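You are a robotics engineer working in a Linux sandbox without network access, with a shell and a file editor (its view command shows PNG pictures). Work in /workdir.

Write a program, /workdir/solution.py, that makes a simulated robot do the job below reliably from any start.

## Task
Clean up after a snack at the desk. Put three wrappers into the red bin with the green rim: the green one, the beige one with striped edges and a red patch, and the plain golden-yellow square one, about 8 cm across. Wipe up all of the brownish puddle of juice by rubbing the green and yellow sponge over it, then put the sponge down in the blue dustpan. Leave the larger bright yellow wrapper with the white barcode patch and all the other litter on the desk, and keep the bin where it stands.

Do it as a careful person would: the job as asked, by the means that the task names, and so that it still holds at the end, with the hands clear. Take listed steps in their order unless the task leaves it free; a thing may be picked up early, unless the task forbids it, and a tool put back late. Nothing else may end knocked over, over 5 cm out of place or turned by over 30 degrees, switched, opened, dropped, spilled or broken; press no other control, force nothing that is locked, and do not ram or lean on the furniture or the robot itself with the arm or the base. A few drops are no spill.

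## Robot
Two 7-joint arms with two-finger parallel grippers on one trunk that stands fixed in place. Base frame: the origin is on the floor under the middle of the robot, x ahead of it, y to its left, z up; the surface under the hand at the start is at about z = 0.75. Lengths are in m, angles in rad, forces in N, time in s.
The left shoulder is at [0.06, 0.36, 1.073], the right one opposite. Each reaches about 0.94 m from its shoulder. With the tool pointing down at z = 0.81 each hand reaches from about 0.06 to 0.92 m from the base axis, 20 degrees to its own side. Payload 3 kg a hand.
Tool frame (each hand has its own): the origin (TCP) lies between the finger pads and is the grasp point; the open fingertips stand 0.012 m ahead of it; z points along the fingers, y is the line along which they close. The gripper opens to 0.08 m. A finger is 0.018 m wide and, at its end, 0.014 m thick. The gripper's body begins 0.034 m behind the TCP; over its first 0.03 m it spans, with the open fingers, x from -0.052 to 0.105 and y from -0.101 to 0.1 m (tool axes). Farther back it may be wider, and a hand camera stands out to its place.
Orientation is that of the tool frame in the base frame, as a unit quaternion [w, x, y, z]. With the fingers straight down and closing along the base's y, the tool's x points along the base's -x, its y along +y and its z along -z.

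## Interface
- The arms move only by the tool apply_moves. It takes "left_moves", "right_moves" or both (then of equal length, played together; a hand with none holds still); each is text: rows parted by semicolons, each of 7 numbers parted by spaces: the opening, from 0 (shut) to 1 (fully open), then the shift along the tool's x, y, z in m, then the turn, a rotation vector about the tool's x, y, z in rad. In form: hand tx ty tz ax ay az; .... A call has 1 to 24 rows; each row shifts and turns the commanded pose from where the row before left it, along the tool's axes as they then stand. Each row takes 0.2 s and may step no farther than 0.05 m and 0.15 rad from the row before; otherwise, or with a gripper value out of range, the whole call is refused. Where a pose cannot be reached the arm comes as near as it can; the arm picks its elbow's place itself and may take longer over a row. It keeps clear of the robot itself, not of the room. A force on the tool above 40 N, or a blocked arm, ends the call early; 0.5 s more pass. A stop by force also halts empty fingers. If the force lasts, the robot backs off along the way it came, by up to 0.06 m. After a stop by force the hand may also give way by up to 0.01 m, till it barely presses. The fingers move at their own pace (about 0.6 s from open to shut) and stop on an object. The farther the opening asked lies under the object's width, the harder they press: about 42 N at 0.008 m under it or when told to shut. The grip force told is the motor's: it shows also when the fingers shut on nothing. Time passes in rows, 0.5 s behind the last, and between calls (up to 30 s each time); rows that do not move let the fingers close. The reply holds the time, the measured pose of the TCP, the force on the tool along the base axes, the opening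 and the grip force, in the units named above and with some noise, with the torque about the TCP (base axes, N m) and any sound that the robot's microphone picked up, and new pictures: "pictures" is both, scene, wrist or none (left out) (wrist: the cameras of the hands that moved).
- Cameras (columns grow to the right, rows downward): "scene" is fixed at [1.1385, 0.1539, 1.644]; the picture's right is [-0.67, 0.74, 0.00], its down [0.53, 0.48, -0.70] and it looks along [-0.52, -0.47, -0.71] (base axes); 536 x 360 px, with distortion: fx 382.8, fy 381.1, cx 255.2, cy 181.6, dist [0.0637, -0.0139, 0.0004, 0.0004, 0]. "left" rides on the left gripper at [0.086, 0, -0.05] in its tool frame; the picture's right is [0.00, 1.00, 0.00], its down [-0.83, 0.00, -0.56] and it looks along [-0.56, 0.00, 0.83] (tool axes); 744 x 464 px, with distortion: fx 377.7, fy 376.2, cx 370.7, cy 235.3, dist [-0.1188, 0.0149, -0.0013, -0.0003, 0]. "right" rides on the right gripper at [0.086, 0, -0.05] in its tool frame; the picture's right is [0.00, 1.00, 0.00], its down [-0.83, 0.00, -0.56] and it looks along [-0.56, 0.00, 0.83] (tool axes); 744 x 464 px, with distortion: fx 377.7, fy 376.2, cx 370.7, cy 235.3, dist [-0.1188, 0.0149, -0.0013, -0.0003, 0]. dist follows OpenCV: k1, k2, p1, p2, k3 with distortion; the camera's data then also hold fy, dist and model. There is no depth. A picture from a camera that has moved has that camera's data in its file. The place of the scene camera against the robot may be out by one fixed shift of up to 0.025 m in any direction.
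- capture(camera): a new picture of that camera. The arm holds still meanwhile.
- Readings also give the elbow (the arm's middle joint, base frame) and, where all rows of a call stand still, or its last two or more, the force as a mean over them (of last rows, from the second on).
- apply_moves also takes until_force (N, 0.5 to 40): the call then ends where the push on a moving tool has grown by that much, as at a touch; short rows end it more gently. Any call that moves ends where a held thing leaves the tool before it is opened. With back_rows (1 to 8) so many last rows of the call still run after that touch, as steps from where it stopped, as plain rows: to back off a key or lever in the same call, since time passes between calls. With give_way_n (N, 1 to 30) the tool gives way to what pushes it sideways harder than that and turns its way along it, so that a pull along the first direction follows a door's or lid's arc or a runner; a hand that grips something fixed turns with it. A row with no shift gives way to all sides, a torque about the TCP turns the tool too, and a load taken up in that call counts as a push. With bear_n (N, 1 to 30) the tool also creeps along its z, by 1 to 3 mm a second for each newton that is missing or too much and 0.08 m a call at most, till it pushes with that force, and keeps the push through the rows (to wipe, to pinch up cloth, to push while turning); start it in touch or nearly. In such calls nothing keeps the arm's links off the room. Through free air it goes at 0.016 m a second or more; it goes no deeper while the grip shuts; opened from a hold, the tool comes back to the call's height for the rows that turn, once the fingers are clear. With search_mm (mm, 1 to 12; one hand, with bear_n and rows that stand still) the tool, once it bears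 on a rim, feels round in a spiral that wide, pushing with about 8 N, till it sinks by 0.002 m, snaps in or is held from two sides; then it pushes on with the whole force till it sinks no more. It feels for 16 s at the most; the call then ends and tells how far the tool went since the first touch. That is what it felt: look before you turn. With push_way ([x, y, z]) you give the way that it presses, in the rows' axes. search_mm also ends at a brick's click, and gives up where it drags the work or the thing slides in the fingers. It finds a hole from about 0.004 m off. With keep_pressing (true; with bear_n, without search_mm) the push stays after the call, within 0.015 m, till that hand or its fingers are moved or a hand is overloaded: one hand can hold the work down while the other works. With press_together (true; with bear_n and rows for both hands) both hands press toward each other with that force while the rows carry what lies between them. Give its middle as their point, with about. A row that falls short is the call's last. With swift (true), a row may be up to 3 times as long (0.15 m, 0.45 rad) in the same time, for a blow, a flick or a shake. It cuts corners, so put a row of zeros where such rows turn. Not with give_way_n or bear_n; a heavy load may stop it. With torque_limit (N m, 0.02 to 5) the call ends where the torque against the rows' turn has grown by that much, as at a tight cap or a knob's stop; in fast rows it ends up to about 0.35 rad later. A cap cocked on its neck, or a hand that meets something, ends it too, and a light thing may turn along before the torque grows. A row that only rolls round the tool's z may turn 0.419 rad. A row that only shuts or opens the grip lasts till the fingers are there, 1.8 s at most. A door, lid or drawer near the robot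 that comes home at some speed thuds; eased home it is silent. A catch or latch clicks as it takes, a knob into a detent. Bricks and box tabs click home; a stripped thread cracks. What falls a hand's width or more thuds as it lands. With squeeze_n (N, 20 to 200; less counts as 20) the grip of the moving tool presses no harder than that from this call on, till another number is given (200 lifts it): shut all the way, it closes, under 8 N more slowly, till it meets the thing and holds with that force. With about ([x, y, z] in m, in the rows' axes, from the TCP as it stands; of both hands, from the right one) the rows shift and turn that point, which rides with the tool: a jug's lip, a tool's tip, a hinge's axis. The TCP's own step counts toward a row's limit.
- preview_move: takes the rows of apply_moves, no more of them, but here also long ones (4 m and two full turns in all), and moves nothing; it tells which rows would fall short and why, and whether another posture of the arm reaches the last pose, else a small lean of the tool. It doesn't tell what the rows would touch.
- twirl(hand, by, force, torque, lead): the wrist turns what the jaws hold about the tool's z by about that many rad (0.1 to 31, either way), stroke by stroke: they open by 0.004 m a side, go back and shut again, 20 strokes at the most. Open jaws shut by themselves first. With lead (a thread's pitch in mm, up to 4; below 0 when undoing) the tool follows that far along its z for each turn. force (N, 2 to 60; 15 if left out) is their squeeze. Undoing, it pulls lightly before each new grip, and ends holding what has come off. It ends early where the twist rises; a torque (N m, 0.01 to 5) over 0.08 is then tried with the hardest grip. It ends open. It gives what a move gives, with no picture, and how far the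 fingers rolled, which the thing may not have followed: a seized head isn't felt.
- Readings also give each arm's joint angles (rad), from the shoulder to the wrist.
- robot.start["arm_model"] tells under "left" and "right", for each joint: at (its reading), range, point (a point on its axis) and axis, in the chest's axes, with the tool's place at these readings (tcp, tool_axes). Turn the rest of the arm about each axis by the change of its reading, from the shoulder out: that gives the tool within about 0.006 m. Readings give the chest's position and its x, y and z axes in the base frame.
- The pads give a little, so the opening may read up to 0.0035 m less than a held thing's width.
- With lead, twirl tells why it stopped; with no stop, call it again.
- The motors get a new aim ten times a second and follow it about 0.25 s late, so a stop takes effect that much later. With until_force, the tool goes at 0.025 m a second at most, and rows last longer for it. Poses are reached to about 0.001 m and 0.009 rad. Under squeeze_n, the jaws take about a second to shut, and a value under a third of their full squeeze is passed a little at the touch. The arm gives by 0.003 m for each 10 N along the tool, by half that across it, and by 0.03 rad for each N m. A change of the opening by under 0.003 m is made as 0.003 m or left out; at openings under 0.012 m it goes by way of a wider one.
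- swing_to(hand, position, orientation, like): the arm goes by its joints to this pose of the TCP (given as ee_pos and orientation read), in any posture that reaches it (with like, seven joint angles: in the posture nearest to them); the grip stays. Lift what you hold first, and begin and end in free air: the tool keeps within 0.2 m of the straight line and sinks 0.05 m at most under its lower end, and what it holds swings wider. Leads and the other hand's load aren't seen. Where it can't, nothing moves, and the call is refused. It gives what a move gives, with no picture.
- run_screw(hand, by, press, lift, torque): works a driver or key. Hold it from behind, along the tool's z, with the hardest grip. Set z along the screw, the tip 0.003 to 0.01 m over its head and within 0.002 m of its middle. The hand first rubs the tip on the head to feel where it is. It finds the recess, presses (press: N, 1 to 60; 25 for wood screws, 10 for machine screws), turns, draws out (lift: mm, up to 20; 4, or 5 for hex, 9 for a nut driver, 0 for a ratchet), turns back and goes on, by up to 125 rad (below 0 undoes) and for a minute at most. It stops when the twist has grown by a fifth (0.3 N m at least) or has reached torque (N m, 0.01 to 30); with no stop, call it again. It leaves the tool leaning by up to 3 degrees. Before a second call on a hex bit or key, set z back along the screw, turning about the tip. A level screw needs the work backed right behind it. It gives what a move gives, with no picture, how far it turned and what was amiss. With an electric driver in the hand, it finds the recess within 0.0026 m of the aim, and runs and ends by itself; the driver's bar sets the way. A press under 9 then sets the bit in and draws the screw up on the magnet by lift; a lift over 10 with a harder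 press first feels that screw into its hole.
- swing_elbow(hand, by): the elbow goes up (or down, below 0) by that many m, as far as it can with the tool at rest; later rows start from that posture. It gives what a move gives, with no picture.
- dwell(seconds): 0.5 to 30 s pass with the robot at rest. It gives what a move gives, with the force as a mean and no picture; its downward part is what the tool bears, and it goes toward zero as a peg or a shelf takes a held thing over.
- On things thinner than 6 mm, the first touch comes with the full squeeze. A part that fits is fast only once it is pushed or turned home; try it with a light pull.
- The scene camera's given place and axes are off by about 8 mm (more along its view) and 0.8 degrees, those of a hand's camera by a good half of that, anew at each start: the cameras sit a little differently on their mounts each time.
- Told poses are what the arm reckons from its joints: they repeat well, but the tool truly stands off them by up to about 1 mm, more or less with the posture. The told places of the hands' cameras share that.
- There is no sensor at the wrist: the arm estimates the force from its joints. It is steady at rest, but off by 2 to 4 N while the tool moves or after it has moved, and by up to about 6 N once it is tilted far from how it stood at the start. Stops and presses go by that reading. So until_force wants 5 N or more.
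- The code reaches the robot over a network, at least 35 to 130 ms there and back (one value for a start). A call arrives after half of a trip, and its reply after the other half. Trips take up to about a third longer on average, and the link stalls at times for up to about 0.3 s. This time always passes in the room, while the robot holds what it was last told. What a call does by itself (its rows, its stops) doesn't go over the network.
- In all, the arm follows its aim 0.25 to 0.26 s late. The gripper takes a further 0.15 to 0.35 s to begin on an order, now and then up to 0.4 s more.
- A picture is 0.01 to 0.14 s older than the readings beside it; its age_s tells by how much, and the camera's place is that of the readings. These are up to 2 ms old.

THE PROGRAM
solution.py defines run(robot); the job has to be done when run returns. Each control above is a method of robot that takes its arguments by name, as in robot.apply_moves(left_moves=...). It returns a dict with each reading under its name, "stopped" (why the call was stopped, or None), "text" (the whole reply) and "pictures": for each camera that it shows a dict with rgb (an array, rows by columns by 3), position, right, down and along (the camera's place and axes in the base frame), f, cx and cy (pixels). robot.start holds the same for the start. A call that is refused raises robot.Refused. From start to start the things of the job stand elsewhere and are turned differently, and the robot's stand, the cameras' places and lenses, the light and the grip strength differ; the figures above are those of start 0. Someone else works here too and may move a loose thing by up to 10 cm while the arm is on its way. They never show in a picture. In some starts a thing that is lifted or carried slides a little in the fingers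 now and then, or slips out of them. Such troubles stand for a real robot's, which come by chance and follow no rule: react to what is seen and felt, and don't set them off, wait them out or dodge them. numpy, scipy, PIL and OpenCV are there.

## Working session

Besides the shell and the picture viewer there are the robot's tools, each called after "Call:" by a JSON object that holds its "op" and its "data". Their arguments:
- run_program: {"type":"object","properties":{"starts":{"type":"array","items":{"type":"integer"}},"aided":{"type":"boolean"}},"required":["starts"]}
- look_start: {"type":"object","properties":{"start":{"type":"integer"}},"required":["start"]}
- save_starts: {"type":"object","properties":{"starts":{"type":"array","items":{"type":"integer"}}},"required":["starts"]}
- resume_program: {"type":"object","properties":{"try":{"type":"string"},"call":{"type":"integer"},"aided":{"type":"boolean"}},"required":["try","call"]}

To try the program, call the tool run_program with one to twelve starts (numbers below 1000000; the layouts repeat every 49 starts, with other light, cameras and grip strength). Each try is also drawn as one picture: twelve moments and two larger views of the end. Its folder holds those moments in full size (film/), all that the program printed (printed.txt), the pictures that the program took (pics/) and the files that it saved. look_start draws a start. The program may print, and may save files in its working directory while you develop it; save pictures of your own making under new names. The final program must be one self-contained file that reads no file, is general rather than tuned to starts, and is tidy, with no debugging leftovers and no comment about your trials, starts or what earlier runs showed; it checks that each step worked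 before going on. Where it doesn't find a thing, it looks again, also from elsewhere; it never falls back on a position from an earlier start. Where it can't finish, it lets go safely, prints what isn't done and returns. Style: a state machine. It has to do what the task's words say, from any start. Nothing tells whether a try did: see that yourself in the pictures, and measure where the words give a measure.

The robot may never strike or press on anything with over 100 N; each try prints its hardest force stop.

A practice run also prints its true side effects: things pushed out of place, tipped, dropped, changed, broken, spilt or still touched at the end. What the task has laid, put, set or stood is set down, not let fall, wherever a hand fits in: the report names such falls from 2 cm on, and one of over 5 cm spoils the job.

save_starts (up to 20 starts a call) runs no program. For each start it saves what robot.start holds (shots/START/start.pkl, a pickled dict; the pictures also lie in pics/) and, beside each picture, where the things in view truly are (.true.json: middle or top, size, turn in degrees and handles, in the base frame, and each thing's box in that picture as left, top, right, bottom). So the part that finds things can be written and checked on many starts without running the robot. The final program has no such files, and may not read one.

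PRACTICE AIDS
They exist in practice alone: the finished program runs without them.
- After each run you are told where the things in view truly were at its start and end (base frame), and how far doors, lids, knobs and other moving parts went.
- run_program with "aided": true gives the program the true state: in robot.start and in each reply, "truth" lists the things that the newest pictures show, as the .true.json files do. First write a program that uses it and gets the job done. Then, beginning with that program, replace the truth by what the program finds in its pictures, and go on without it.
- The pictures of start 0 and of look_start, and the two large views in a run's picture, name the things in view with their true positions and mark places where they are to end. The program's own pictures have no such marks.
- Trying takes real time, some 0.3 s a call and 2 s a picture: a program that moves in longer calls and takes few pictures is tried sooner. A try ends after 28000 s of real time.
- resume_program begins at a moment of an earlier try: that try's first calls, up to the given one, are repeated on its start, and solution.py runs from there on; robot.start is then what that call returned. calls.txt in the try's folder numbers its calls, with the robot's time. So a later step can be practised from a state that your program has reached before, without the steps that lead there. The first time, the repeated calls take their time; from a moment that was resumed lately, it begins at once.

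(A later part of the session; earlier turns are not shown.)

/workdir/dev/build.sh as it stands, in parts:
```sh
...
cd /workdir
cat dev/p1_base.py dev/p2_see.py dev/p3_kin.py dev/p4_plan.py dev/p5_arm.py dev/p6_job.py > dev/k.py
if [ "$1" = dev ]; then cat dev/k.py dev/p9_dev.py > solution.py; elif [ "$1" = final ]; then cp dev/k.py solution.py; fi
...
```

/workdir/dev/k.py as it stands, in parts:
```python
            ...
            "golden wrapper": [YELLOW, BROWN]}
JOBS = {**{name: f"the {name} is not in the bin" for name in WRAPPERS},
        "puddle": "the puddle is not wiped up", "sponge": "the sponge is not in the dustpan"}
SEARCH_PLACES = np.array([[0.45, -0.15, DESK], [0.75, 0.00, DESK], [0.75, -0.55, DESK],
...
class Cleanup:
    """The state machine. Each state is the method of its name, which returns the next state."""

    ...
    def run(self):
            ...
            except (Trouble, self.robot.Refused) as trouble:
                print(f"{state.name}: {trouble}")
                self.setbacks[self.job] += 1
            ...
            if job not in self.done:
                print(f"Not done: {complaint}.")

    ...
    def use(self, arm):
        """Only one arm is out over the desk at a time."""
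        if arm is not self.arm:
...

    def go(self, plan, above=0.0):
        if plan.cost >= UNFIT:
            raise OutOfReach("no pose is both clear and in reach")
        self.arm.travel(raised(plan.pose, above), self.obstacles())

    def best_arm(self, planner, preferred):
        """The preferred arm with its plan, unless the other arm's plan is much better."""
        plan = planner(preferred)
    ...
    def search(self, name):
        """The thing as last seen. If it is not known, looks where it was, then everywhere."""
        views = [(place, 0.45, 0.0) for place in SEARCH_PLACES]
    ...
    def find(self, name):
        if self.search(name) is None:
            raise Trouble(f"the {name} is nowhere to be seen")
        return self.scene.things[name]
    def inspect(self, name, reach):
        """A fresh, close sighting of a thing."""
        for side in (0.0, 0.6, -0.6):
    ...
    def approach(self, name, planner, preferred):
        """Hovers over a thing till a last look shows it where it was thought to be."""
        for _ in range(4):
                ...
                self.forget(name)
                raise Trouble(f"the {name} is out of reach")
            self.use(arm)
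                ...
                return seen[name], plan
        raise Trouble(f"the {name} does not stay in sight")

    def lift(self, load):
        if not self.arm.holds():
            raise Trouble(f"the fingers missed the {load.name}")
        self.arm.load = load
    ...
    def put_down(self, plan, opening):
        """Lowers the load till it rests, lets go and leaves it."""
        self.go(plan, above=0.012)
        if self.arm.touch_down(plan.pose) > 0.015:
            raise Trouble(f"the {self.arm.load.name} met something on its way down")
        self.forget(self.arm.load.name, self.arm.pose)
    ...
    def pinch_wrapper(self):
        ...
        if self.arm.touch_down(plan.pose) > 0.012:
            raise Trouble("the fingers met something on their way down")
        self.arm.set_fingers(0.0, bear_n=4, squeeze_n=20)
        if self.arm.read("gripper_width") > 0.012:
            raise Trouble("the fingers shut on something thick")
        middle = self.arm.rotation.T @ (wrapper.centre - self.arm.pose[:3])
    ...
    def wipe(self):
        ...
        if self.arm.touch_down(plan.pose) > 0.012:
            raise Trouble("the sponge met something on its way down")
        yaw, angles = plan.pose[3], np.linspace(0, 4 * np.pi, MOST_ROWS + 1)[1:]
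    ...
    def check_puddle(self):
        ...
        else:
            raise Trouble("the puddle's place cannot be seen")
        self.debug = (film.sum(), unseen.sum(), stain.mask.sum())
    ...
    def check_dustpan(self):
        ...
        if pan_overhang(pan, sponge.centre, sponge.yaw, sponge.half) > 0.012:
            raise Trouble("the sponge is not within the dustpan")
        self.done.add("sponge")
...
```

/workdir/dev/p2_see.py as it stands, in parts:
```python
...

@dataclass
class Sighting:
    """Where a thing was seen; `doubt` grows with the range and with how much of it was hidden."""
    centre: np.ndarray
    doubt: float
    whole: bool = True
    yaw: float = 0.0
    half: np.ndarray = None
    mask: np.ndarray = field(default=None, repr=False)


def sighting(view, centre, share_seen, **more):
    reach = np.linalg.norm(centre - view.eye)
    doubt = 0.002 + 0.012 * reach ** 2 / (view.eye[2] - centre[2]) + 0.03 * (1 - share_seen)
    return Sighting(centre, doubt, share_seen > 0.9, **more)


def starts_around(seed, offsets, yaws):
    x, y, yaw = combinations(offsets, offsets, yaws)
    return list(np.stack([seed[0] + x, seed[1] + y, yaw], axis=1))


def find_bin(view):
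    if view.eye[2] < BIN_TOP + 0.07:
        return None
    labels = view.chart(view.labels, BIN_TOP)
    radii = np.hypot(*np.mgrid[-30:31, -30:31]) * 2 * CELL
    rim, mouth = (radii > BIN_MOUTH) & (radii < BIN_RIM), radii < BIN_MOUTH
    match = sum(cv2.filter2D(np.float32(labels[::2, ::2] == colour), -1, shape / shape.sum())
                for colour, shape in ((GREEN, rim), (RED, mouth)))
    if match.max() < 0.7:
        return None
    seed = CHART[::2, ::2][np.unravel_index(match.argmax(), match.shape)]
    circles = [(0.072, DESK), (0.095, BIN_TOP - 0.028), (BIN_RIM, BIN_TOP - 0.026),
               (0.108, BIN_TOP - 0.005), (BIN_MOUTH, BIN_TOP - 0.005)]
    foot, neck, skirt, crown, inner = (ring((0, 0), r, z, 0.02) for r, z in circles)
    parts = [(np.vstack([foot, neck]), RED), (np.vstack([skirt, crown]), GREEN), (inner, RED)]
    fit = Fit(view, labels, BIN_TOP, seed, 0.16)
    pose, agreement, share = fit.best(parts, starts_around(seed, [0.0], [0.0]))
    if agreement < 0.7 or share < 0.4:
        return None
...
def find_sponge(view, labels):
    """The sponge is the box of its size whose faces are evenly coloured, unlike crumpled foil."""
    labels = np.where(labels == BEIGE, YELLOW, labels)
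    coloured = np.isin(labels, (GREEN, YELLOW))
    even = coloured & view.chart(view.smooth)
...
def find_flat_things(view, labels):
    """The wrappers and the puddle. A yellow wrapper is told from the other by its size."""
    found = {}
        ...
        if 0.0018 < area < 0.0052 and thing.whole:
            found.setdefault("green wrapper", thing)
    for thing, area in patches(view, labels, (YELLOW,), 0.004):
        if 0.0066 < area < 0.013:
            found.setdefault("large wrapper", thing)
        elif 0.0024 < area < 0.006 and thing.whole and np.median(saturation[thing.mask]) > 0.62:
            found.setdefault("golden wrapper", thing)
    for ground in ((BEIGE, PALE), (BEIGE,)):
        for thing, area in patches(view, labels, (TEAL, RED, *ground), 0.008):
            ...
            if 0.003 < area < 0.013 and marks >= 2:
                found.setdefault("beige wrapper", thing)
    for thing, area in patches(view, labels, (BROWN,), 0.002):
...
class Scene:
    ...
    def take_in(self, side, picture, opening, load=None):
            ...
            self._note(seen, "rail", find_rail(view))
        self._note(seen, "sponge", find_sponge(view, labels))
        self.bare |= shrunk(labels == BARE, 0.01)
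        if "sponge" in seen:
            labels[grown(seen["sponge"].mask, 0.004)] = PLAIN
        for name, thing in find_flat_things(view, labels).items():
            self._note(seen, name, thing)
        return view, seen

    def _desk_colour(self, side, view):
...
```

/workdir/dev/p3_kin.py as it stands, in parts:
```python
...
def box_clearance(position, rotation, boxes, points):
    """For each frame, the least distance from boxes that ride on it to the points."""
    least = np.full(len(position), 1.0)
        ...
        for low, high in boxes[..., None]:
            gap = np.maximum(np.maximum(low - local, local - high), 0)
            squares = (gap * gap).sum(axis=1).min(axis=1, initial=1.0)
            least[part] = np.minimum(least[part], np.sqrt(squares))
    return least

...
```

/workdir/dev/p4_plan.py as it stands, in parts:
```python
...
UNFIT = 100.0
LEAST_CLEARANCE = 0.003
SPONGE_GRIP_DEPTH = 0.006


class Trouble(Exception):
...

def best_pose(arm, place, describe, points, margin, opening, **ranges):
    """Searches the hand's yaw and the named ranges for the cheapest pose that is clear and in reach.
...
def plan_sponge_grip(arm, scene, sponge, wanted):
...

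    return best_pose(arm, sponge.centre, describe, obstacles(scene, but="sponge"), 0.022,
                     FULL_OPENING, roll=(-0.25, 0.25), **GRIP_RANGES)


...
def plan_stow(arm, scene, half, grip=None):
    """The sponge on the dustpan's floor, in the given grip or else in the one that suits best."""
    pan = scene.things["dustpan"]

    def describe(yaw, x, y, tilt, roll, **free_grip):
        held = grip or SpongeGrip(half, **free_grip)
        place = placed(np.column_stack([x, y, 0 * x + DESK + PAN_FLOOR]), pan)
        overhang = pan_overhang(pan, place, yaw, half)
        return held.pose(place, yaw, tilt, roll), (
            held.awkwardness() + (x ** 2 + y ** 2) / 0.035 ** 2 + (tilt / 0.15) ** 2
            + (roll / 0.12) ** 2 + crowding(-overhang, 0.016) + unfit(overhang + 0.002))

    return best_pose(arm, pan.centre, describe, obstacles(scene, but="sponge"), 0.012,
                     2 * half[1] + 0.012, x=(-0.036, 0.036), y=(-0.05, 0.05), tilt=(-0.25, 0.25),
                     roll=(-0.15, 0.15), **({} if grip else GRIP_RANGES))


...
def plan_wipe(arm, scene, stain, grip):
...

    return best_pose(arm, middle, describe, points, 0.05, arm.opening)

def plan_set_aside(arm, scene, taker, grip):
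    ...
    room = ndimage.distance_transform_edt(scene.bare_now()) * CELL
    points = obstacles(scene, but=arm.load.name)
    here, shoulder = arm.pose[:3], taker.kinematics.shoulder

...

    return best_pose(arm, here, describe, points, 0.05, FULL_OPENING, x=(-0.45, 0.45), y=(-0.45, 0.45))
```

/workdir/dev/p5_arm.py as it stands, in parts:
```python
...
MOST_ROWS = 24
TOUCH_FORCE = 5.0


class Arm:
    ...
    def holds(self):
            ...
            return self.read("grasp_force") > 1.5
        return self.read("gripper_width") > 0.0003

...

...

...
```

View /workdir/view/w.png

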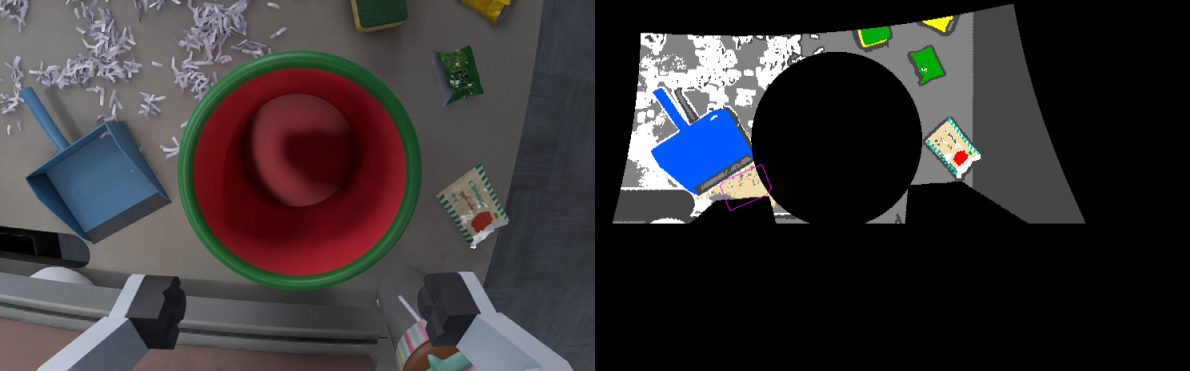

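```bash
cd /workdir; mkdir -p dev/old1 && cp dev/p?_*.py dev/old1/ && python3 - <<'E'
import re
def sub(f, a, b, n=1):
    s = open(f).read(); assert s.count(a) >= 1, (f, a); open(f, 'w').write(s.replace(a, b) if n == 0 else s.replace(a, b, n))
f='dev/p2_see.py'
sub(f, '''    labels = np.where(labels == BEIGE, YELLOW, labels)
''', '''    labels = np.where((labels == BEIGE) & view.chart(view.hsv[..., 1] > 0.26), YELLOW, labels)
''')
sub(f, '''        if 0.0066 < area < 0.013:
            found.setdefault("large wrapper", thing)
        elif 0.0024 < area < 0.006 and thing.whole and np.median(saturation[thing.mask]) > 0.62:
            found.setdefault("golden wrapper", thing)
''', '''        length = max(cv2.minAreaRect(np.float32(CHART[thing.mask]))[1])
        if length > 0.1:
            if 0.0066 < area < 0.013:
                found.setdefault("large wrapper", thing)
        elif area > 0.0024 and thing.whole and np.median(saturation[thing.mask]) > 0.6:
            found.setdefault("golden wrapper", thing)
''')
sub(f, "A yellow wrapper is told from the other by its size.", "The two yellow wrappers differ in length.")
sub(f, '''        self._note(seen, "sponge", find_sponge(view, labels))
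        self.bare |= shrunk(labels == BARE, 0.01)
        if "sponge" in seen:
            labels[grown(seen["sponge"].mask, 0.004)] = PLAIN
        for name, thing in find_flat_things(view, labels).items():
            self._note(seen, name, thing)
        return view, seen
''', '''        if load is None:
            self._take_in_small_things(view, labels, seen)
        return view, seen

    def _take_in_small_things(self, view, labels, seen):
        """Only with an empty hand: a load could be taken for something on the desk."""
        self.bare |= shrunk(labels == BARE, 0.01)
        self._note(seen, "sponge", find_sponge(view, labels))
        if "sponge" in seen:
            labels[grown(seen["sponge"].mask, 0.004)] = PLAIN
        large = self.things.get("large wrapper")
        for name, thing in find_flat_things(view, labels).items():
            on_large = large is not None and level_distance(thing.centre, large.centre) < 0.045
            if not (name == "golden wrapper" and on_large):
                self._note(seen, name, thing)
''')
f='dev/p3_kin.py'
sub(f, '''    """For each frame, the least distance from boxes that ride on it to the points."""''', '''    """For each frame, the least distance from its boxes to the points, negative inside a box."""''')
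sub(f, '''            gap = np.maximum(np.maximum(low - local, local - high), 0)
            squares = (gap * gap).sum(axis=1).min(axis=1, initial=1.0)
            least[part] = np.minimum(least[part], np.sqrt(squares))
''', '''            gap = np.maximum(low - local, local - high)
            outside = np.square(np.maximum(gap, 0)).sum(axis=1).min(axis=1, initial=1.0)
            inside = gap.max(axis=1).min(axis=1, initial=0.0)
            least[part] = np.minimum(least[part], np.sqrt(outside) + inside)
''')
E
python3 - <<'E'
s=open('/workdir/dev/p4_plan.py').read()
a=s.index('def best_pose'); b=s.index('@dataclass\nclass SpongeGrip')
new='''@dataclass
class Berth:
    """The room that a hand wants from the points, also when it is `hop` higher."""
    points: np.ndarray
    margin: float
    opening: float = FULL_OPENING
    load: Load = None
    hop: float = 0.0

    def clearance(self, pose, postures=None):
        least = hand_clearance(pose, self.opening, self.points)
        if self.hop:
            above = hand_clearance(raised(pose, self.hop), self.opening, self.points)
            least = np.minimum(least, above)
        if self.load is not None:
            least = np.minimum(least, self.load.clearance(pose, self.points) + self.load.give)
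        if postures is not None:
            least = np.minimum(least, link_clearance(postures, self.points))
        return least


def travelling(arm, scene, margin):
    """The berth of a hand as it is now, with whatever it holds."""
    return Berth(obstacles(scene, but=arm.load and arm.load.name), margin, arm.opening, arm.load)


def best_pose(arm, place, describe, berth, **ranges):
    """Searches the hand's yaw and the named ranges for the cheapest clear pose in reach.

    `describe(yaw, **values)` gives the poses and what they cost for the purpose at hand.
    """
    low, high = np.array([(arm.kinematics.low[6], arm.kinematics.high[6]), *ranges.values()]).T
    scale = (high - low) * np.r_[0.4, np.ones(len(ranges))]
    tried = RANDOM.uniform(low, high, (1500, len(low)))
    tried[::2, 1:] = (tried[::2, 1:] + (low + high)[1:]) / 3
    for spread in (0.12, 0.07, 0.04, 0.02, 0.0):
        values = dict(zip(ranges, tried[:, 1:].T))
        pose, cost = describe(arm.kinematics.yaw_at(place, tried[:, 0]), **values)
        postures, shortfall = arm.kinematics.solve(pose)
        clearance = berth.clearance(pose, postures)
        cost = (cost + crowding(clearance, berth.margin) + unfit(LEAST_CLEARANCE - clearance)
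                + strain(arm, postures, shortfall) + 0.12 * np.abs(pose[:, 3] - arm.pose[3]))
        elite = np.argsort(cost)[:20]
        offspring = np.tile(tried[elite], (15, 1))
        offspring += RANDOM.normal(0, spread, offspring.shape) * scale
        tried = np.clip(np.vstack([tried[elite], offspring]), low, high)
    best = elite[0]
    return Plan(pose[best], cost[best], {name: value[best] for name, value in values.items()})


def spans(start, end):
    """How far apart two poses are, with turns counted by how far they swing the hand's body."""
    return np.linalg.norm((end - start) * [1, 1, 1, 0.11, 0.2, 0.2], axis=-1)


def detours(start, goal):
    """Poses beside and above the straight way."""
    offsets = [-0.12, -0.05, 0, 0.05, 0.12]
    share, turn, x, y, rise = combinations([0, 0.5, 1], [0, 1], offsets, offsets,
                                           [0.0, 0.06, 0.09, 0.16, 0.28])
    turn = np.where(share == 0.5, turn, share)
    vias = start + np.column_stack([share] * 3 + [turn] * 3) * (goal - start)
    top = max(start[2], goal[2])
    vias[:, :2] += np.column_stack([x, y])
    vias[:, 2] = np.where(rise > 0, top + rise - 0.06, vias[:, 2])
    vias = vias[(vias[:, 2] < max(1.2, top) + 0.001) & (vias[:, 2] > min(start[2], goal[2]) - 0.001)]
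    return np.unique(vias, axis=0)


def route(arm, goal, berth):
    """The poses to pass on the way to the goal: straight there, or by one point aside or above."""
    start, ends = arm.pose, np.array([arm.pose, goal])
    postures, end_shortfall = arm.kinematics.solve(ends)
    end_clearance = berth.clearance(ends, postures)

    def judge(vias, samples, with_links):
        """The cost of each way, and by how much it comes nearer to things than it need."""
        share = np.linspace(0, 1, samples)[:, None]
        pose = np.concatenate([start + share * (vias[:, None] - start),
                               goal + share * (vias[:, None] - goal)], axis=1).reshape(-1, 6)
        postures = None
        shortfall = np.linalg.norm(wrist_of(pose) - arm.kinematics.shoulder, axis=1) - WRIST_RANGE
        if with_links:
            postures, shortfall = arm.kinematics.solve(pose)
        clearance = berth.clearance(pose, postures)
        # Near a tight end the way may be as tight as that end.
        eased = np.min(end_clearance - 0.002
                       + 0.12 * np.maximum(spans(pose[:, None], ends) - 0.02, 0), axis=1)
        faults = (unfit(np.minimum(eased, PASSING_CLEARANCE) - clearance)
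                  + unfit(shortfall - max(0.003, end_shortfall[0] + 0.001)))
        crowded = crowding(clearance, berth.margin).reshape(len(vias), 2, samples)
        lengths = np.stack([spans(start, vias), spans(vias, goal)], axis=1)
        climb = np.maximum(vias[:, 2] - ends[:, 2].max(), 0) * (berth.load is not None)
        cost = ((lengths * (1 + 3 * crowded.mean(axis=2))).sum(axis=1) + 3 * climb
                + 0.2 * crowded.max(axis=(1, 2)) + faults.reshape(len(vias), -1).max(axis=1))
        return cost, np.max(np.minimum(eased, berth.margin) - clearance)

    cost, encroachment = judge(ends.mean(axis=0)[None], 24, True)
    if cost[0] < UNFIT and encroachment <= 0:
        return [goal]
    vias = detours(start, goal)
    for batch in np.split(np.argsort(judge(vias, 7, False)[0]), [25, 75, 150])[:3]:
        cost, _ = judge(vias[batch], 24, True)
        if cost.min() < UNFIT:
            return [vias[batch[cost.argmin()]], goal]
    raise OutOfReach("there is no clear way for the arm")


def plan_look(arm, scene, target, reach, slant=CAMERA_SLANT, tilt=0.0, swerve=0.0):
    """A pose that shows the target `slant` off the fingers' line, `tilt` off the vertical."""
    berth = travelling(arm, scene, 0.05)
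    tall = berth.points[berth.points[:, 2] > target[2] + 0.07]

    def describe(yaw, ahead, aside, further):
        pose = poses(target, yaw, ahead, aside)
        sight = np.array([-np.sin(slant), 0, np.cos(slant)])
        pose = carrying(pose, CAMERA_PLACE + sight * (reach * further)[:, None], target)
        eye = pose[:, :3] + tool_axes(pose) @ CAMERA_PLACE
        off = np.arccos(np.clip((eye[:, 2] - target[2]) / (reach * further), -1, 1))
        facing = yaw - bearing(target - arm.kinematics.shoulder) - swerve
        hidden = crowding(segment_clearance(eye, target + 0 * eye, tall), 0.06)
        return pose, (2 * (off - tilt) ** 2 + aside ** 2 + 0.5 * facing ** 2
                      + 4 * (further - 1) ** 2 + hidden)

    return best_pose(arm, target, describe, berth,
                     ahead=(-0.5, 0.6), aside=(-0.4, 0.4), further=(0.8, 1.3))


def plan_hover(arm, scene, pose):
    """A pose a hand's width over this one."""
    def describe(yaw, x, y, z):
        hover = pose + np.column_stack([x, y, z, np.zeros((len(x), 3))])
        return hover, (x ** 2 + y ** 2 + (z - 0.11) ** 2) / 0.06 ** 2

    return best_pose(arm, pose[:3], describe, travelling(arm, scene, 0.03),
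                     x=(-0.07, 0.07), y=(-0.07, 0.07), z=(0.08, 0.14))


def plan_pinch(arm, scene, wrapper):
    """Both fingertips on the desk, on either side of the wrapper or on top of it."""
    inner = shrunk(wrapper.mask, 0.012)
    footing = scene.bare | grown(wrapper.mask, 0.016)

    def describe(yaw, lean, ahead, aside):
        spot = at_height(wrapper.centre, DESK + 0.002) + along(yaw, ahead, aside)
        tips = spot + along(yaw, 0.0, np.array([[-0.06], [-0.045], [0.045], [0.06]]))
        pose = carrying(poses(spot, yaw, lean), [0, 0, FINGERTIP],
                        spot + 0.008 * np.abs(lean)[:, None] * UP)
        return pose, ((lean / 0.35) ** 2 + (ahead / 0.022) ** 2 + (aside / 0.014) ** 2
                      + 0.4 * (~covers(footing, tips)).sum(axis=0) + 5 * ~covers(inner, spot))

    return best_pose(arm, wrapper.centre, describe, Berth(obstacles(scene), 0.025, hop=HOP),
                     lean=(-0.52, 0.52), ahead=(-0.04, 0.04), aside=(-0.03, 0.03))


def plan_drop(arm, scene, held_at):
    """The fingers in the bin's mouth, as low as the hand's body allows."""
    mouth = scene.things["bin"].centre

    def describe(yaw, ahead, aside, x, y, z):
        place = mouth + np.column_stack([x, y, z])
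        pose = carrying(poses(mouth, yaw, ahead, aside), held_at, place)
        return pose, ((ahead ** 2 + aside ** 2) / 0.6 ** 2 + (x ** 2 + y ** 2) / 0.018 ** 2
                      + 25 * (pose[:, 2] - mouth[2] + 0.02))

    return best_pose(arm, mouth, describe, Berth(obstacles(scene), 0.018),
                     ahead=(-0.9, 0.9), aside=(-0.4, 0.4), x=(-0.03, 0.03), y=(-0.03, 0.03),
                     z=(-0.04, 0.04))


'''
s=s[:a]+new+s[b:]
def sub(a,b):
    global s
    assert a in s, a; s=s.replace(a,b,1)
sub('''LEAST_CLEARANCE = 0.003
''','''LEAST_CLEARANCE = 0.003
PASSING_CLEARANCE = 0.010
HOP = 0.025
''')
sub('''    return best_pose(arm, sponge.centre, describe, obstacles(scene, but="sponge"), 0.022,
                     FULL_OPENING, roll=(-0.25, 0.25), **GRIP_RANGES)
''','''    berth = Berth(obstacles(scene, but="sponge"), 0.02, hop=HOP)
    return best_pose(arm, sponge.centre, describe, berth, roll=(-0.25, 0.25), **GRIP_RANGES)
''')
sub('''    pan = scene.things["dustpan"]

''','''    pan = scene.things["dustpan"]
    berth = Berth(obstacles(scene, but="sponge"), 0.012, 2 * half[1] + 0.012, hop=HOP)
    overhead = berth.points[berth.points[:, 2] > DESK + PAN_WALL + 0.002]

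''')
sub('''        overhang = pan_overhang(pan, place, yaw, half)
''','''        overhang = pan_overhang(pan, place, yaw, half)
        shaft = box_clearance(place, turned(UP * yaw[:, None]),
                              [[-half, half + 0.1 * UP]], overhead)
''')
sub('''            + (roll / 0.12) ** 2 + crowding(-overhang, 0.016) + unfit(overhang + 0.002))

    return best_pose(arm, pan.centre, describe, obstacles(scene, but="sponge"), 0.012,
                     2 * half[1] + 0.012, x=(-0.036, 0.036), y=(-0.05, 0.05), tilt=(-0.25, 0.25),
                     roll=(-0.15, 0.15), **({} if grip else GRIP_RANGES))
''','''            + (roll / 0.12) ** 2 + crowding(-overhang, 0.016) + unfit(overhang + 0.002)
            + 0.2 * crowding(shaft, 0.012))

    return best_pose(arm, pan.centre, describe, berth, x=(-0.036, 0.036), y=(-0.05, 0.05),
                     tilt=(-0.25, 0.25), roll=(-0.15, 0.15), **({} if grip else GRIP_RANGES))
''')
sub('''    return best_pose(arm, middle, describe, points, 0.05, arm.opening)''','''    return best_pose(arm, middle, describe, Berth(points, 0.05, arm.opening))''')
sub('''    points = obstacles(scene, but=arm.load.name)
''','''    berth = Berth(obstacles(scene, but=arm.load.name), 0.05, hop=HOP)
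''')
sub('''    return best_pose(arm, here, describe, points, 0.05, FULL_OPENING, x=(-0.45, 0.45), y=(-0.45, 0.45))''','''    return best_pose(arm, here, describe, berth, x=(-0.45, 0.45), y=(-0.45, 0.45))''')
open('/workdir/dev/p4_plan.py','w').write(s)
E
cat > dev/p6_job.py <<'E'
# ---------------------------------------------------------------------------------------- job

# The colours by which each wrapper shows in the bin.
WRAPPERS = {"green wrapper": [GREEN], "beige wrapper": [BEIGE, TEAL, PALE],
            "golden wrapper": [YELLOW, BROWN]}
JOBS = {**{name: f"the {name} is not in the bin" for name in WRAPPERS},
        "puddle": "the puddle is not wiped up", "sponge": "the sponge is not in the dustpan"}
SEARCH_PLACES = np.array([[0.45, -0.15, DESK], [0.75, 0.00, DESK], [0.75, -0.55, DESK],
                          [0.70, 0.25, DESK], [0.40, -0.50, DESK], [0.35, 0.15, DESK]])
SIDES = (0.0, 0.6, -0.6)
SLANT_PAST_LOAD = 0.23
MOST_SETBACKS = 6


class State(Enum):
    START = auto()
    SURVEY = auto()
    CHOOSE = auto()
    PINCH_WRAPPER = auto()
    DISCARD_WRAPPER = auto()
    CHECK_BIN = auto()
    TAKE_SPONGE = auto()
    WIPE = auto()
    CHECK_PUDDLE = auto()
    STOW_SPONGE = auto()
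    CHECK_DUSTPAN = auto()
    SET_ASIDE = auto()
    RECOVER = auto()
    FINISH = auto()
    DONE = auto()


class Cleanup:
    """The state machine. Each state is the method of its name, which returns the next state."""

    def __init__(self, robot):
        self.robot = robot
        self.arms = [Arm(robot, "right"), Arm(robot, "left")]
        self.arm = self.taker = self.arms[1]
        self.scene = Scene()
        self.job, self.done, self.setbacks = None, set(), Counter()
        self.last_places = {}
        self.in_bin = None
        self.grip = self.stain = None

    def run(self):
        state = State.START
        while state is not State.DONE:
            try:
                state = getattr(self, state.name.lower())()
            except (Trouble, self.robot.Refused) as trouble:
                print(f"{state.name}: {trouble}")
                self.setbacks[self.job] += 1
                state = self.after_trouble(state, trouble)
        for job, complaint in JOBS.items():
            if job not in self.done:
                print(f"Not done: {complaint}.")

    def after_trouble(self, state, trouble):
        if self.setbacks[self.job] > 2 * MOST_SETBACKS:
            return State.DONE if state is State.FINISH else State.FINISH
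        stuck = isinstance(trouble, OutOfReach) and self.arm.load is not None
        return State.SET_ASIDE if stuck and state is not State.SET_ASIDE else State.RECOVER

    # Choosing an arm and moving it.

    def other(self, arm):
        return self.arms[arm is self.arms[0]]

    def nearer_arm(self, place):
        return min(self.arms, key=lambda arm: level_distance(place, arm.kinematics.shoulder))

    def best_arm(self, planner, preferred):
        """The preferred arm with its plan, unless the other arm's plan is much better."""
        plan = planner(preferred)
        if plan.cost > 4:
            alternative = planner(self.other(preferred))
            if alternative.cost + 4 < plan.cost:
                return self.other(preferred), alternative
        return preferred, plan

    def travel(self, pose):
        self.arm.travel(pose, travelling(self.arm, self.scene, 0.03))

    def use(self, arm):
        """Only one arm is out over the desk at a time."""
        if arm is not self.arm:
            self.travel(self.arm.rest)
            self.arm = arm

    def go(self, plan, above=0.0):
        if plan.cost >= UNFIT:
            raise OutOfReach("no pose is both clear and in reach")
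        self.travel(raised(plan.pose, above))

    # Looking.

    def look(self):
        arm = self.arm
        width = float(arm.read("gripper_width"))
        return self.scene.take_in(arm.side, arm.picture(), width, arm.load)

    def look_at(self, place, reach, side=0.0, **how):
        """Looks at a place, after each setback from another side."""
        if self.arm.load is not None:
            how["slant"] = SLANT_PAST_LOAD
        elif level_distance(place, self.arm.kinematics.shoulder) > 0.95:
            self.use(self.nearer_arm(place))
        swerve = side + SIDES[self.setbacks[self.job] % len(SIDES)]
        self.go(plan_look(self.arm, self.scene, place, reach, swerve=swerve, **how))
        return self.look()

    def forget(self, name, place=None):
        thing = self.scene.things.pop(name, None)
        if place is not None or thing is not None:
            self.last_places[name] = at_height(thing.centre if place is None else place, DESK)

    def search(self, name):
        """The thing as last seen. If it is not known, looks where it was, then everywhere."""
        views = [(place, 0.45, 0.0) for place in SEARCH_PLACES]
        if name in self.last_places:
            views[:0] = [(self.last_places[name], 0.36, side) for side in (0.0, -0.8)]
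        for place, reach, side in views:
            if name not in self.scene.things:
                with suppress(OutOfReach):
                    self.look_at(place, reach, side)
        return self.scene.things.get(name)

    def find(self, name):
        if self.search(name) is None:
            raise Trouble(f"the {name} is nowhere to be seen")
        return self.scene.things[name]

    def inspect(self, name, reach):
        """A fresh, close sighting of a thing."""
        for side in SIDES:
            if name not in self.last_places:
                self.find(name)
            self.forget(name)
            _, seen = self.look_at(self.last_places[name], reach, side)
            if name in seen and seen[name].whole:
                break
        return self.find(name)

    def confirm(self, name, reach):
        """Looks past the load whether a thing still stands where it was seen."""
        for side in SIDES:
            if name in self.look_at(self.find(name).centre, reach, side)[1]:
                return
        raise OutOfReach(f"the {name} cannot be seen past the {self.arm.load.name}")

    def look_into_bin(self):
        view, _ = self.look_at(at_height(self.find("bin").centre, DESK + 0.12), 0.36)
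        return bin_contents(view, self.find("bin").centre)

    # Handling.

    def approach(self, name, planner):
        """Hovers over a thing till a last look shows it where it was thought to be."""
        for _ in range(4):
            thing = self.find(name)
            arm, plan = self.best_arm(lambda arm: planner(arm, thing), self.taker)
            if plan.cost >= UNFIT:
                self.forget(name)
                raise Trouble(f"the {name} is out of reach")
            self.use(arm)
            self.go(plan_hover(arm, self.scene, plan.pose))
            self.forget(name)
            _, seen = self.look()
            if name in seen and level_distance(seen[name].centre, thing.centre) < 0.03:
                plan = planner(arm, seen[name])
                self.go(plan, above=HOP)
                return seen[name], plan
        raise Trouble(f"the {name} does not stay in sight")

    def lift(self, load):
        self.forget(load.name)
        if not self.arm.holds():
            raise Trouble(f"the fingers missed the {load.name}")
        self.arm.load = load
        self.arm.hop(HOP)

    def put_down(self, plan, opening):
        """Lowers the load till it rests, lets go and leaves it."""
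        if plan.cost < UNFIT:
            self.go(plan_hover(self.arm, self.scene, plan.pose))
        self.go(plan, above=HOP)
        if self.arm.touch_down(plan.pose, beyond=0.003) > 0.015:
            raise Trouble(f"the {self.arm.load.name} met something on its way down")
        self.forget(self.arm.load.name, self.arm.pose)
        self.arm.let_go(opening)
        self.arm.hop(HOP + 0.003)
        self.arm.opening = FULL_OPENING

    # The states.

    def start(self):
        """Reads the first pictures and makes room for the right arm."""
        for arm in self.arms:
            self.scene.take_in(arm.side, self.robot.start["pictures"][arm.side], FULL_OPENING)
        self.use(self.arms[0])
        return State.SURVEY

    def survey(self):
        """Looks at the bin and at what stands around and behind it."""
        self.look_at(self.find("bin").centre + 0.15 * heading(0.3), 0.5, tilt=0.7)
        if self.in_bin is None:
            self.in_bin = self.look_into_bin()
        self.search("dustpan")
        return State.CHOOSE

    def choose(self):
        """Takes the first job that is still open. A wrapper seen on the desk is not in the bin."""
        load = self.arm.load
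        if self.stain is None and load is None:
            self.done -= WRAPPERS.keys() & self.scene.things.keys()
        waiting = [job for job in JOBS
                   if job not in self.done and self.setbacks[job] < MOST_SETBACKS]
        if not waiting:
            return State.FINISH if load is None else State.SET_ASIDE
        self.job = waiting[0]
        if load is None:
            return State.PINCH_WRAPPER if self.job in WRAPPERS else State.TAKE_SPONGE
        if load.name in WRAPPERS:
            return State.DISCARD_WRAPPER if load.name == self.job else State.SET_ASIDE
        return State.WIPE if self.job == "puddle" else State.STOW_SPONGE

    def pinch_wrapper(self):
        """Presses both fingertips on the desk and gathers the wrapper between them."""
        if self.search(self.job) is None:
            return State.CHECK_BIN
        self.taker = self.nearer_arm(self.find("bin").centre)
        wrapper, plan = self.approach(self.job,
                                      lambda arm, thing: plan_pinch(arm, self.scene, thing))
        if self.arm.touch_down(plan.pose, beyond=0.012) > 0.012:
            raise Trouble("the fingers met something on their way down")
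        self.arm.set_fingers(0.0, bear_n=4, squeeze_n=20)
        if self.arm.read("gripper_width") > 0.012:
            raise Trouble("the fingers shut on something thick")
        middle = self.arm.rotation.T @ (wrapper.centre - self.arm.pose[:3])
        self.lift(Load(self.job, 0.7 * middle + [0, 0, 0.012], np.eye(3),
                       np.array([0.05, 0.04, 0.03]), give=0.01))
        return State.DISCARD_WRAPPER

    def discard_wrapper(self):
        """Lets the wrapper go inside the bin's mouth."""
        self.confirm("bin", 0.3)
        plan = plan_drop(self.arm, self.scene, self.arm.load.centre)
        self.go(plan, above=0.08)
        if self.arm.touch_down(plan.pose, beyond=0.0, force=12) > 0.01:
            raise Trouble("the hand met something over the bin")
        self.last_places[self.job] = at_height(plan.pose, DESK)
        self.arm.let_go()
        self.arm.hop(0.06)
        return State.CHECK_BIN

    def check_bin(self):
        """The wrapper is in the bin if its colours show there or more of the floor is covered."""
        contents = self.look_into_bin()
        self.debug = np.round(contents * 1e4, 1).tolist()
        gain = contents - self.in_bin
        if self.job in self.scene.things:
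            raise Trouble(f"the {self.job} lies beside the bin")
        if gain[WRAPPERS[self.job]].sum() < 0.0001 and gain[RED] + gain[UNSEEN] > -0.0006:
            raise Trouble(f"the {self.job} does not show in the bin")
        self.in_bin = contents
        self.done.add(self.job)
        return State.CHOOSE

    def take_sponge(self):
        """Grips the sponge in a way that will also let it be laid into the dustpan."""
        pan = self.inspect("dustpan", 0.38)
        if self.job == "puddle" and self.stain is None:
            self.inspect("puddle", 0.33)
        half = self.find("sponge").half
        self.taker, stow = self.best_arm(lambda arm: plan_stow(arm, self.scene, half),
                                         self.nearer_arm(pan.centre))
        wanted = SpongeGrip(half, stow.values["lean"], stow.values["offset"])
        sponge, plan = self.approach(
            "sponge", lambda arm, thing: plan_sponge_grip(arm, self.scene, thing, wanted))
        if self.arm.touch_down(plan.pose, beyond=0.0) > 0.005:
            raise Trouble("the fingers met something on their way down")
        self.arm.set_fingers(1.05 * sponge.half[1], squeeze_n=200)
        self.grip = SpongeGrip(sponge.half, plan.values["lean"], plan.values["offset"])
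        self.lift(self.grip.load())
        return State.CHOOSE

    def wipe(self):
        """Rubs in ovals with the sponge a little squashed, the fingertips clear of the desk."""
        stain = self.stain = self.find("puddle")
        plan = plan_wipe(self.arm, self.scene, stain, self.grip)
        self.go(plan, above=HOP)
        squash = 0.005 if self.setbacks[self.job] else 0.003
        if self.arm.touch_down(plan.pose, beyond=squash, force=12) > 0.012:
            raise Trouble("the sponge met something on its way down")
        yaw, angles = plan.pose[3], np.linspace(0, 4 * np.pi, MOST_ROWS + 1)[1:]
        radii = wiping_radii(stain, yaw, self.grip.half)
        middle = raised(plan.pose, max(self.arm.pose[2] - plan.pose[2] - 0.002, -squash))
        for way in (1, -1, 1, -1):
            path = np.tile(middle, (MOST_ROWS, 1))
            path[:, :3] += along(yaw, radii[0] * np.cos(angles), way * radii[1] * np.sin(angles))
            self.arm.follow(path)
        self.arm.hop(HOP)
        return State.CHECK_PUDDLE

    def check_puddle(self):
        """Whatever film is left where the puddle was becomes the stain to wipe next."""
        stain = self.stain
        film, unseen = np.zeros_like(stain.mask), stain.mask
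        for side in SIDES:
            view, _ = self.look_at(at_height(CHART[unseen].mean(axis=0), DESK), 0.19, side)
            more_film, hidden = juice_left(view, self.scene.desk_chart(view), stain)
            film, unseen = film | more_film, unseen & hidden
            if unseen.sum() < 0.1 * stain.mask.sum():
                break
        else:
            raise Trouble("the puddle's place cannot be seen")
        self.debug = (int(film.sum()), int(unseen.sum()), int(stain.mask.sum()))
        if film.any():
            middle = at_height(CHART[film].mean(axis=0), DESK)
            self.scene.things["puddle"] = Sighting(middle, 0.0, mask=film)
            raise Trouble("some juice is left")
        self.forget("puddle")
        self.done.add("puddle")
        return State.CHOOSE

    def stow_sponge(self):
        """Sets the sponge down on the dustpan's floor."""
        if self.arm is not self.taker:
            return State.SET_ASIDE
        self.confirm("dustpan", 0.38)
        plan = plan_stow(self.arm, self.scene, self.grip.half, self.grip)
        self.put_down(plan, 2 * self.grip.half[1] + 0.012)
        return State.CHECK_DUSTPAN

    def check_dustpan(self):
        sponge = self.inspect("sponge", 0.34)
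        if pan_overhang(self.find("dustpan"), sponge.centre, sponge.yaw, sponge.half) > 0.012:
            raise Trouble("the sponge is not within the dustpan")
        self.done.add("sponge")
        return State.CHOOSE

    def set_aside(self):
        """Lays the load on bare desk, to be taken anew by the arm that suits the next step."""
        self.setbacks[self.job] += 1
        grip = self.grip if self.arm.load.name == "sponge" else None
        self.put_down(plan_set_aside(self.arm, self.scene, self.taker, grip), FULL_OPENING)
        return State.SURVEY

    def recover(self):
        """Backs off upwards. A hand that has no load, or has lost it, opens and looks about."""
        arm = self.arm
        if arm.load is not None and arm.holds():
            arm.hop(0.015)
            return State.CHOOSE
        if arm.load is not None:
            self.forget(arm.load.name, arm.pose)
        arm.let_go()
        arm.hop(0.015)
        return State.SURVEY

    def finish(self):
        """Leaves the hands empty and clear of the desk."""
        if self.arm.load is not None:
            with suppress(Trouble):
                self.set_aside()
            self.arm.let_go()
        self.travel(self.arm.rest)
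        return State.DONE


def run(robot):
    Cleanup(robot).run()
E
python3 - <<'E'
s=open('/workdir/dev/p5_arm.py').read()
a=s.index('    def move(self'); b=s.index('    def set_fingers')
s=s[:a]+'''    def follow(self, path):
        """Plays a path, and makes sure that nothing was in its way and the load is still there."""
        stopped = self.play(path)
        if self.load is not None and not self.holds():
            raise Trouble(f"the {self.load.name} slipped out")
        if stopped and "left the tool" not in stopped:
            raise Trouble(f"the arm was stopped: {stopped}")

    def move(self, goal, step):
        """Goes straight to a pose in rows of this length."""
        misses = 0
        while misses < 3:
            path = self.steps_to(goal, step)
            self.follow(path[:MOST_ROWS])
            if spans(self.pose, goal) < 0.006:
                return
            misses += len(path) <= MOST_ROWS or spans(self.pose, path[MOST_ROWS - 1]) > 0.02
        raise Trouble("the arm fell short")

    def hop(self, height):
        self.move(raised(self.pose, height), 0.015)

    def travel(self, goal, berth):
        for pose in route(self, goal, berth):
            tight = berth.clearance(np.linspace(self.pose, pose, 20)).min() < 0.025
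            self.move(pose, 0.02 if tight else 0.035)

    def touch_down(self, expected, beyond, force=5):
        """Sinks till it feels resistance, `beyond` the pose at most; returns how far over it."""
        heights = np.r_[np.arange(0.1, 0.004, -0.005), np.arange(0.003, -beyond - 0.001, -0.0015)]
        for _ in range(3):
            path = [raised(expected, h) for h in heights if expected[2] + h < self.pose[2] - 0.0005]
            stopped = path and self.play(path[:MOST_ROWS], until_force=force)
            if not stopped or self.pose[2] < expected[2] + 0.003:
                break
        return self.pose[2] - expected[2]

'''+s[b:]
s=s.replace('TOUCH_FORCE = 5.0\n','')
open('/workdir/dev/p5_arm.py','w').write(s)
s=open('/workdir/dev/p9_dev.py').read()
s=s.replace('pts = job.obstacles();','pts = travelling(arm, job.scene, 0).points;')
s=s.replace("""    def capture(s, **kw):
        _calls[0] += 1
""","""    def capture(s, **kw):
        _calls[0] += 1
""")
open('/workdir/dev/p9_dev.py','w').write(s)
E
dev/build.sh dev; python3 dev/offline.py ws 2>&1 | cut -c1-260
```

```text
 0 r 0.0(le6 ah-2 as-0) 44/51 stow 0.2(x1 y1 ti2 ro3 le3 of2) 11/68 grip 0.0(ro0 le2 of2) sk0 60/85 then 0.2 1.9s
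 1 r 0.0(le-0 ah-1 as0) 48/75 stow 0.5(x-2 y-15 ti1 ro-2 le6 of3) 9/14 grip 1.4(ro1 le-31 of-5) sk7 26/61 then 107.1 1.9s
 2 r 0.2(le13 ah-3 as-1) 41/46 stow 1.1(x3 y3 ti7 ro5 le18 of7) 9/60 grip 0.4(ro-6 le16 of6) sk-0 24/99 then 1.0 1.8s
 3 r 0.0(le-0 ah-0 as-0) 48/70 stow 0.5(x-1 y-5 ti5 ro-4 le7 of4) 11/18 grip 1.0(ro-3 le-22 of-2) sk5 26/70 then 1.0 1.8s
 4 r 0.1(le5 ah-1 as-1) 26/25 stow 0.1(x-1 y-1 ti-2 ro3 le6 of3) 11/69 grip 0.3(ro-1 le19 of6) sk-5 29/72 then 0.4 1.8s
 5 r 0.1(le-7 ah-0 as1) 46/24 stow 0.1(x-7 y2 ti1 ro3 le2 of-0) 11/99 grip 0.1(ro0 le3 of0) sk0 59/99 then 0.1 1.7s
 6 r 235.6(le51 ah-40 as28) 5/99 drop 4.8 l 1.4(le36 ah-9 as2) 24/86 drop 2.5 stow 4.3(x-18 y-22 ti-13 ro10 le-35 of-17) 10/99 grip 2.5(ro-14 le1 of-14) sk0 34/99 then 119.2 3.0s
 7 r 0.1(le7 ah-1 as-0) 47/81 stow 0.1(x-1 y4 ti-1 ro-0 le-3 of1) 12/48 grip 0.0(ro0 le-3 of-0) sk-0 59/76 then 0.1 1.9s
 8 r 0.1(le0 ah-1 as-0) 43/45 stow 0.0(x-2 y-3 ti-1 ro0 le0 of-1) 16/99 grip 0.5(ro-2 le-16 of-4) sk4 27/99 then 0.2 1.8s
 9 r 0.6(le23 ah-2 as2) 25/21 stow 0.3(x-5 y11 ti3 ro3 le7 of4) 11/90 grip 5.3(ro10 le47 of21) sk22 13/81 then 2.4 2.2s
10 r 0.0(le2 ah-0 as-0) 44/64 stow 0.2(x1 y0 ti3 ro-0 le10 of-1) 12/13 grip 0.0(ro-0 le10 of0) sk0 57/99 then 0.2 1.8s
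11 r 0.0(le1 ah-0 as-1) 43/34 stow 0.4(x4 y-3 ti1 ro-2 le12 of-2) 12/11 grip 1.7(ro2 le47 of1) sk7 20/87 then 3.0 2.2s
12 r 0.6(le21 ah-5 as-3) 41/37 stow 0.1(x-1 y1 ti-2 ro-3 le2 of-0) 12/27 grip 0.1(ro-1 le5 of1) sk-2 30/74 then 0.2 2.2s
13 r 1.6(le37 ah-10 as-4) 22/48 stow 0.1(x-2 y-3 ti2 ro3 le2 of2) 11/96 grip 0.1(ro0 le1 of2) sk-1 48/67 then 0.1 2.1s
14 r 1.0(le11 ah-4 as4) 18/13 stow 0.2(x-3 y6 ti2 ro0 le4 of0) 13/67 grip 0.2(ro1 le5 of1) sk-0 21/99 then 0.2 2.0s
15 r 0.4(le18 ah-5 as-1) 44/55 stow 0.1(x2 y0 ti-0 ro-0 le1 of0) 14/19 grip 0.3(ro1 le17 of5) sk-5 30/59 then 0.3 2.0s
16 r 2.1(le39 ah-14 as-1) 20/20 stow 0.2(x-8 y3 ti2 ro3 le0 of0) 12/91 grip 0.1(ro0 le-0 of0) sk1 39/55 then 0.2 1.7s
17 r 0.0(le1 ah0 as-0) 44/48 stow 0.5(x4 y-2 ti3 ro2 le12 of0) 10/10 grip 0.4(ro-2 le29 of4) sk-5 29/99 then 1.1 1.9s
18 r 0.0(le1 ah0 as1) 48/92 stow 0.1(x3 y-3 ti2 ro1 le6 of0) 13/32 grip 0.2(ro0 le6 of1) sk-0 42/99 then 0.1 1.6s
19 r 0.0(le-1 ah-1 as-1) 48/64 stow 0.4(x-5 y-6 ti1 ro2 le8 of5) 14/12 grip 1.1(ro1 le30 of11) sk2 21/84 then 1.0 1.8s
20 r 0.5(le22 ah-5 as-1) 37/25 stow 5.3(x-1 y-21 ti15 ro-10 le19 of19) 5/7 grip 0.0(ro-1 le18 of19) sk-0 54/99 then 4.9 1.7s
21 r 4.1(le46 ah-20 as2) 12/46 l 111.1(le-52 ah40 as10) 29/99 drop 9.0 stow 0.1(x-3 y3 ti-1 ro0 le-0 of-0) 12/76 grip 0.0(ro1 le1 of-0) sk0 59/99 then 0.0 2.4s
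22 r 2.5(le37 ah-20 as-2) 22/29 stow 2.8(x-3 y13 ti3 ro-10 le-40 of-1) 9/99 grip 0.6(ro-1 le-15 of5) sk-4 27/38 then 2.9 1.6s
23 r 1.1(le29 ah-9 as0) 31/23 stow 0.0(x-0 y-1 ti0 ro-1 le0 of-0) 12/30 grip 0.2(ro1 le0 of-0) sk0 59/99 then 0.0 1.6s
24 r 0.4(le18 ah-4 as-1) 44/65 stow 0.3(x-1 y-4 ti4 ro-2 le-1 of3) 12/11 grip 0.0(ro1 le-0 of4) sk-0 59/99 then 0.3 1.7s
25 r 0.3(le15 ah-3 as1) 29/24 stow 0.9(x8 y-4 ti5 ro0 le7 of6) 8/47 grip 1.6(ro1 le45 of16) sk-11 19/75 then 3.5 1.9s
26 r 0.1(le11 ah-2 as1) 41/41 stow 0.1(x-2 y-1 ti1 ro0 le-0 of-0) 13/26 grip 0.1(ro1 le-1 of0) sk-1 52/99 then 0.1 1.8s
27 r 0.1(le2 ah-1 as0) 42/37 stow 3.0(x13 y-1 ti3 ro-1 le16 of7) 4/8 grip 0.2(ro-0 le10 of5) sk1 57/99 then 2.3 1.9s
28 r 0.1(le9 ah-3 as1) 41/59 stow 4.2(x7 y25 ti15 ro-1 le22 of-1) 7/10 grip 0.7(ro-8 le23 of-3) sk-5 25/99 then 4.1 1.9s
29 r 1.3(le34 ah-10 as-1) 26/24 stow 1.4(x3 y-9 ti2 ro2 le16 of14) 7/8 grip 1.4(ro7 le42 of16) sk6 25/94 then 2.4 1.9s
30 r 0.0(le1 ah-1 as-0) 48/50 stow 0.0(x-2 y2 ti-0 ro0 le2 of1) 13/76 grip 0.5(ro-5 le-11 of-1) sk1 24/99 then 0.1 1.6s
31 r 0.0(le-0 ah-0 as-1) 48/51 stow 0.0(x-2 y0 ti2 ro-1 le1 of2) 14/29 grip 2.2(ro1 le45 of13) sk-12 19/99 then 1.6 1.7s
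32 r 0.0(le-0 ah-0 as0) 48/66 stow 0.1(x-8 y1 ti2 ro2 le-4 of2) 11/99 grip 0.3(ro-2 le-12 of-1) sk1 27/83 then 0.3 1.5s
33 r 0.1(le7 ah-1 as-0) 41/28 stow 0.1(x2 y2 ti0 ro-0 le1 of1) 13/78 grip 0.0(ro0 le2 of1) sk0 59/87 then 0.1 1.6s
34 r 0.0(le-2 ah0 as0) 48/69 stow 0.0(x-1 y-1 ti-0 ro-0 le-2 of3) 15/47 grip 0.0(ro-0 le-0 of3) sk-0 60/99 then 0.0 1.5s
35 r 0.0(le3 ah-1 as-1) 48/46 stow 0.1(x-3 y-2 ti-1 ro0 le-1 of-1) 12/99 grip 0.0(ro0 le-2 of-0) sk1 59/64 then 0.1 1.5s
36 r 0.0(le-1 ah-1 as0) 43/36 stow 0.2(x-1 y1 ti0 ro-1 le-4 of2) 13/99 grip 1.8(ro-6 le-41 of-8) sk10 23/80 then 1.4 1.6s
37 r 0.2(le15 ah-3 as-1) 46/99 stow 0.2(x-7 y6 ti3 ro3 le5 of2) 11/55 grip 0.1(ro-0 le6 of3) sk-0 59/99 then 0.2 1.6s
38 r 0.0(le-0 ah0 as-1) 48/73 stow 0.0(x-1 y-1 ti0 ro-0 le-4 of1) 14/43 grip 0.1(ro-0 le-4 of0) sk0 37/86 then 0.0 1.6s
39 r 0.1(le0 ah-0 as-0) 34/45 stow 0.1(x1 y-1 ti0 ro1 le7 of1) 12/37 grip 2.5(ro-18 le5 of0) sk-2 15/99 then 0.1 1.7s
40 r 0.0(le-1 ah-0 as-0) 48/55 stow 2.5(x4 y-21 ti16 ro2 le18 of-3) 9/17 grip 0.1(ro-0 le20 of-2) sk0 53/99 then 2.7 1.8s
41 r 1.0(le30 ah-6 as1) 26/23 stow 0.5(x3 y-5 ti4 ro-3 le8 of3) 11/99 grip 0.0(ro-0 le10 of2) sk1 58/99 then 0.4 1.6s
42 r 0.6(le23 ah-5 as0) 38/78 stow 2.9(x12 y-1 ti6 ro-0 le14 of12) 5/4 grip 0.0(ro0 le14 of12) sk1 56/99 then 2.8 1.7s
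43 r 0.0(le1 ah0 as-0) 48/84 stow 0.0(x1 y-0 ti-0 ro1 le-1 of-0) 15/41 grip 0.2(ro0 le-0 of-0) sk0 38/85 then 0.0 1.6s
44 r 0.0(le-0 ah1 as-1) 48/64 stow 0.1(x-1 y-0 ti1 ro1 le-1 of2) 14/43 grip 0.6(ro-6 le16 of7) sk-3 23/99 then 0.3 1.6s
45 r 0.0(le0 ah0 as0) 48/39 stow 0.0(x2 y1 ti-0 ro-1 le3 of-1) 14/99 grip 0.1(ro-1 le6 of-0) sk-2 21/37 then 0.0 1.6s
46 r 0.0(le0 ah-1 as-1) 48/92 stow 0.4(x1 y-6 ti5 ro-3 le12 of-0) 10/51 grip 0.1(ro-0 le10 of-1) sk-0 37/62 then 0.4 1.6s
47 r 0.1(le1 ah-0 as-0) 32/43 stow 0.1(x-7 y0 ti2 ro2 le-2 of1) 11/62 grip 0.2(ro-0 le-3 of-0) sk1 31/74 then 0.1 1.7s
48 r 0.7(le25 ah-5 as-0) 35/49 stow 0.5(x2 y-5 ti4 ro-3 le9 of5) 11/13 grip 0.2(ro-0 le6 of4) sk1 33/73 then 0.5 1.8s
```

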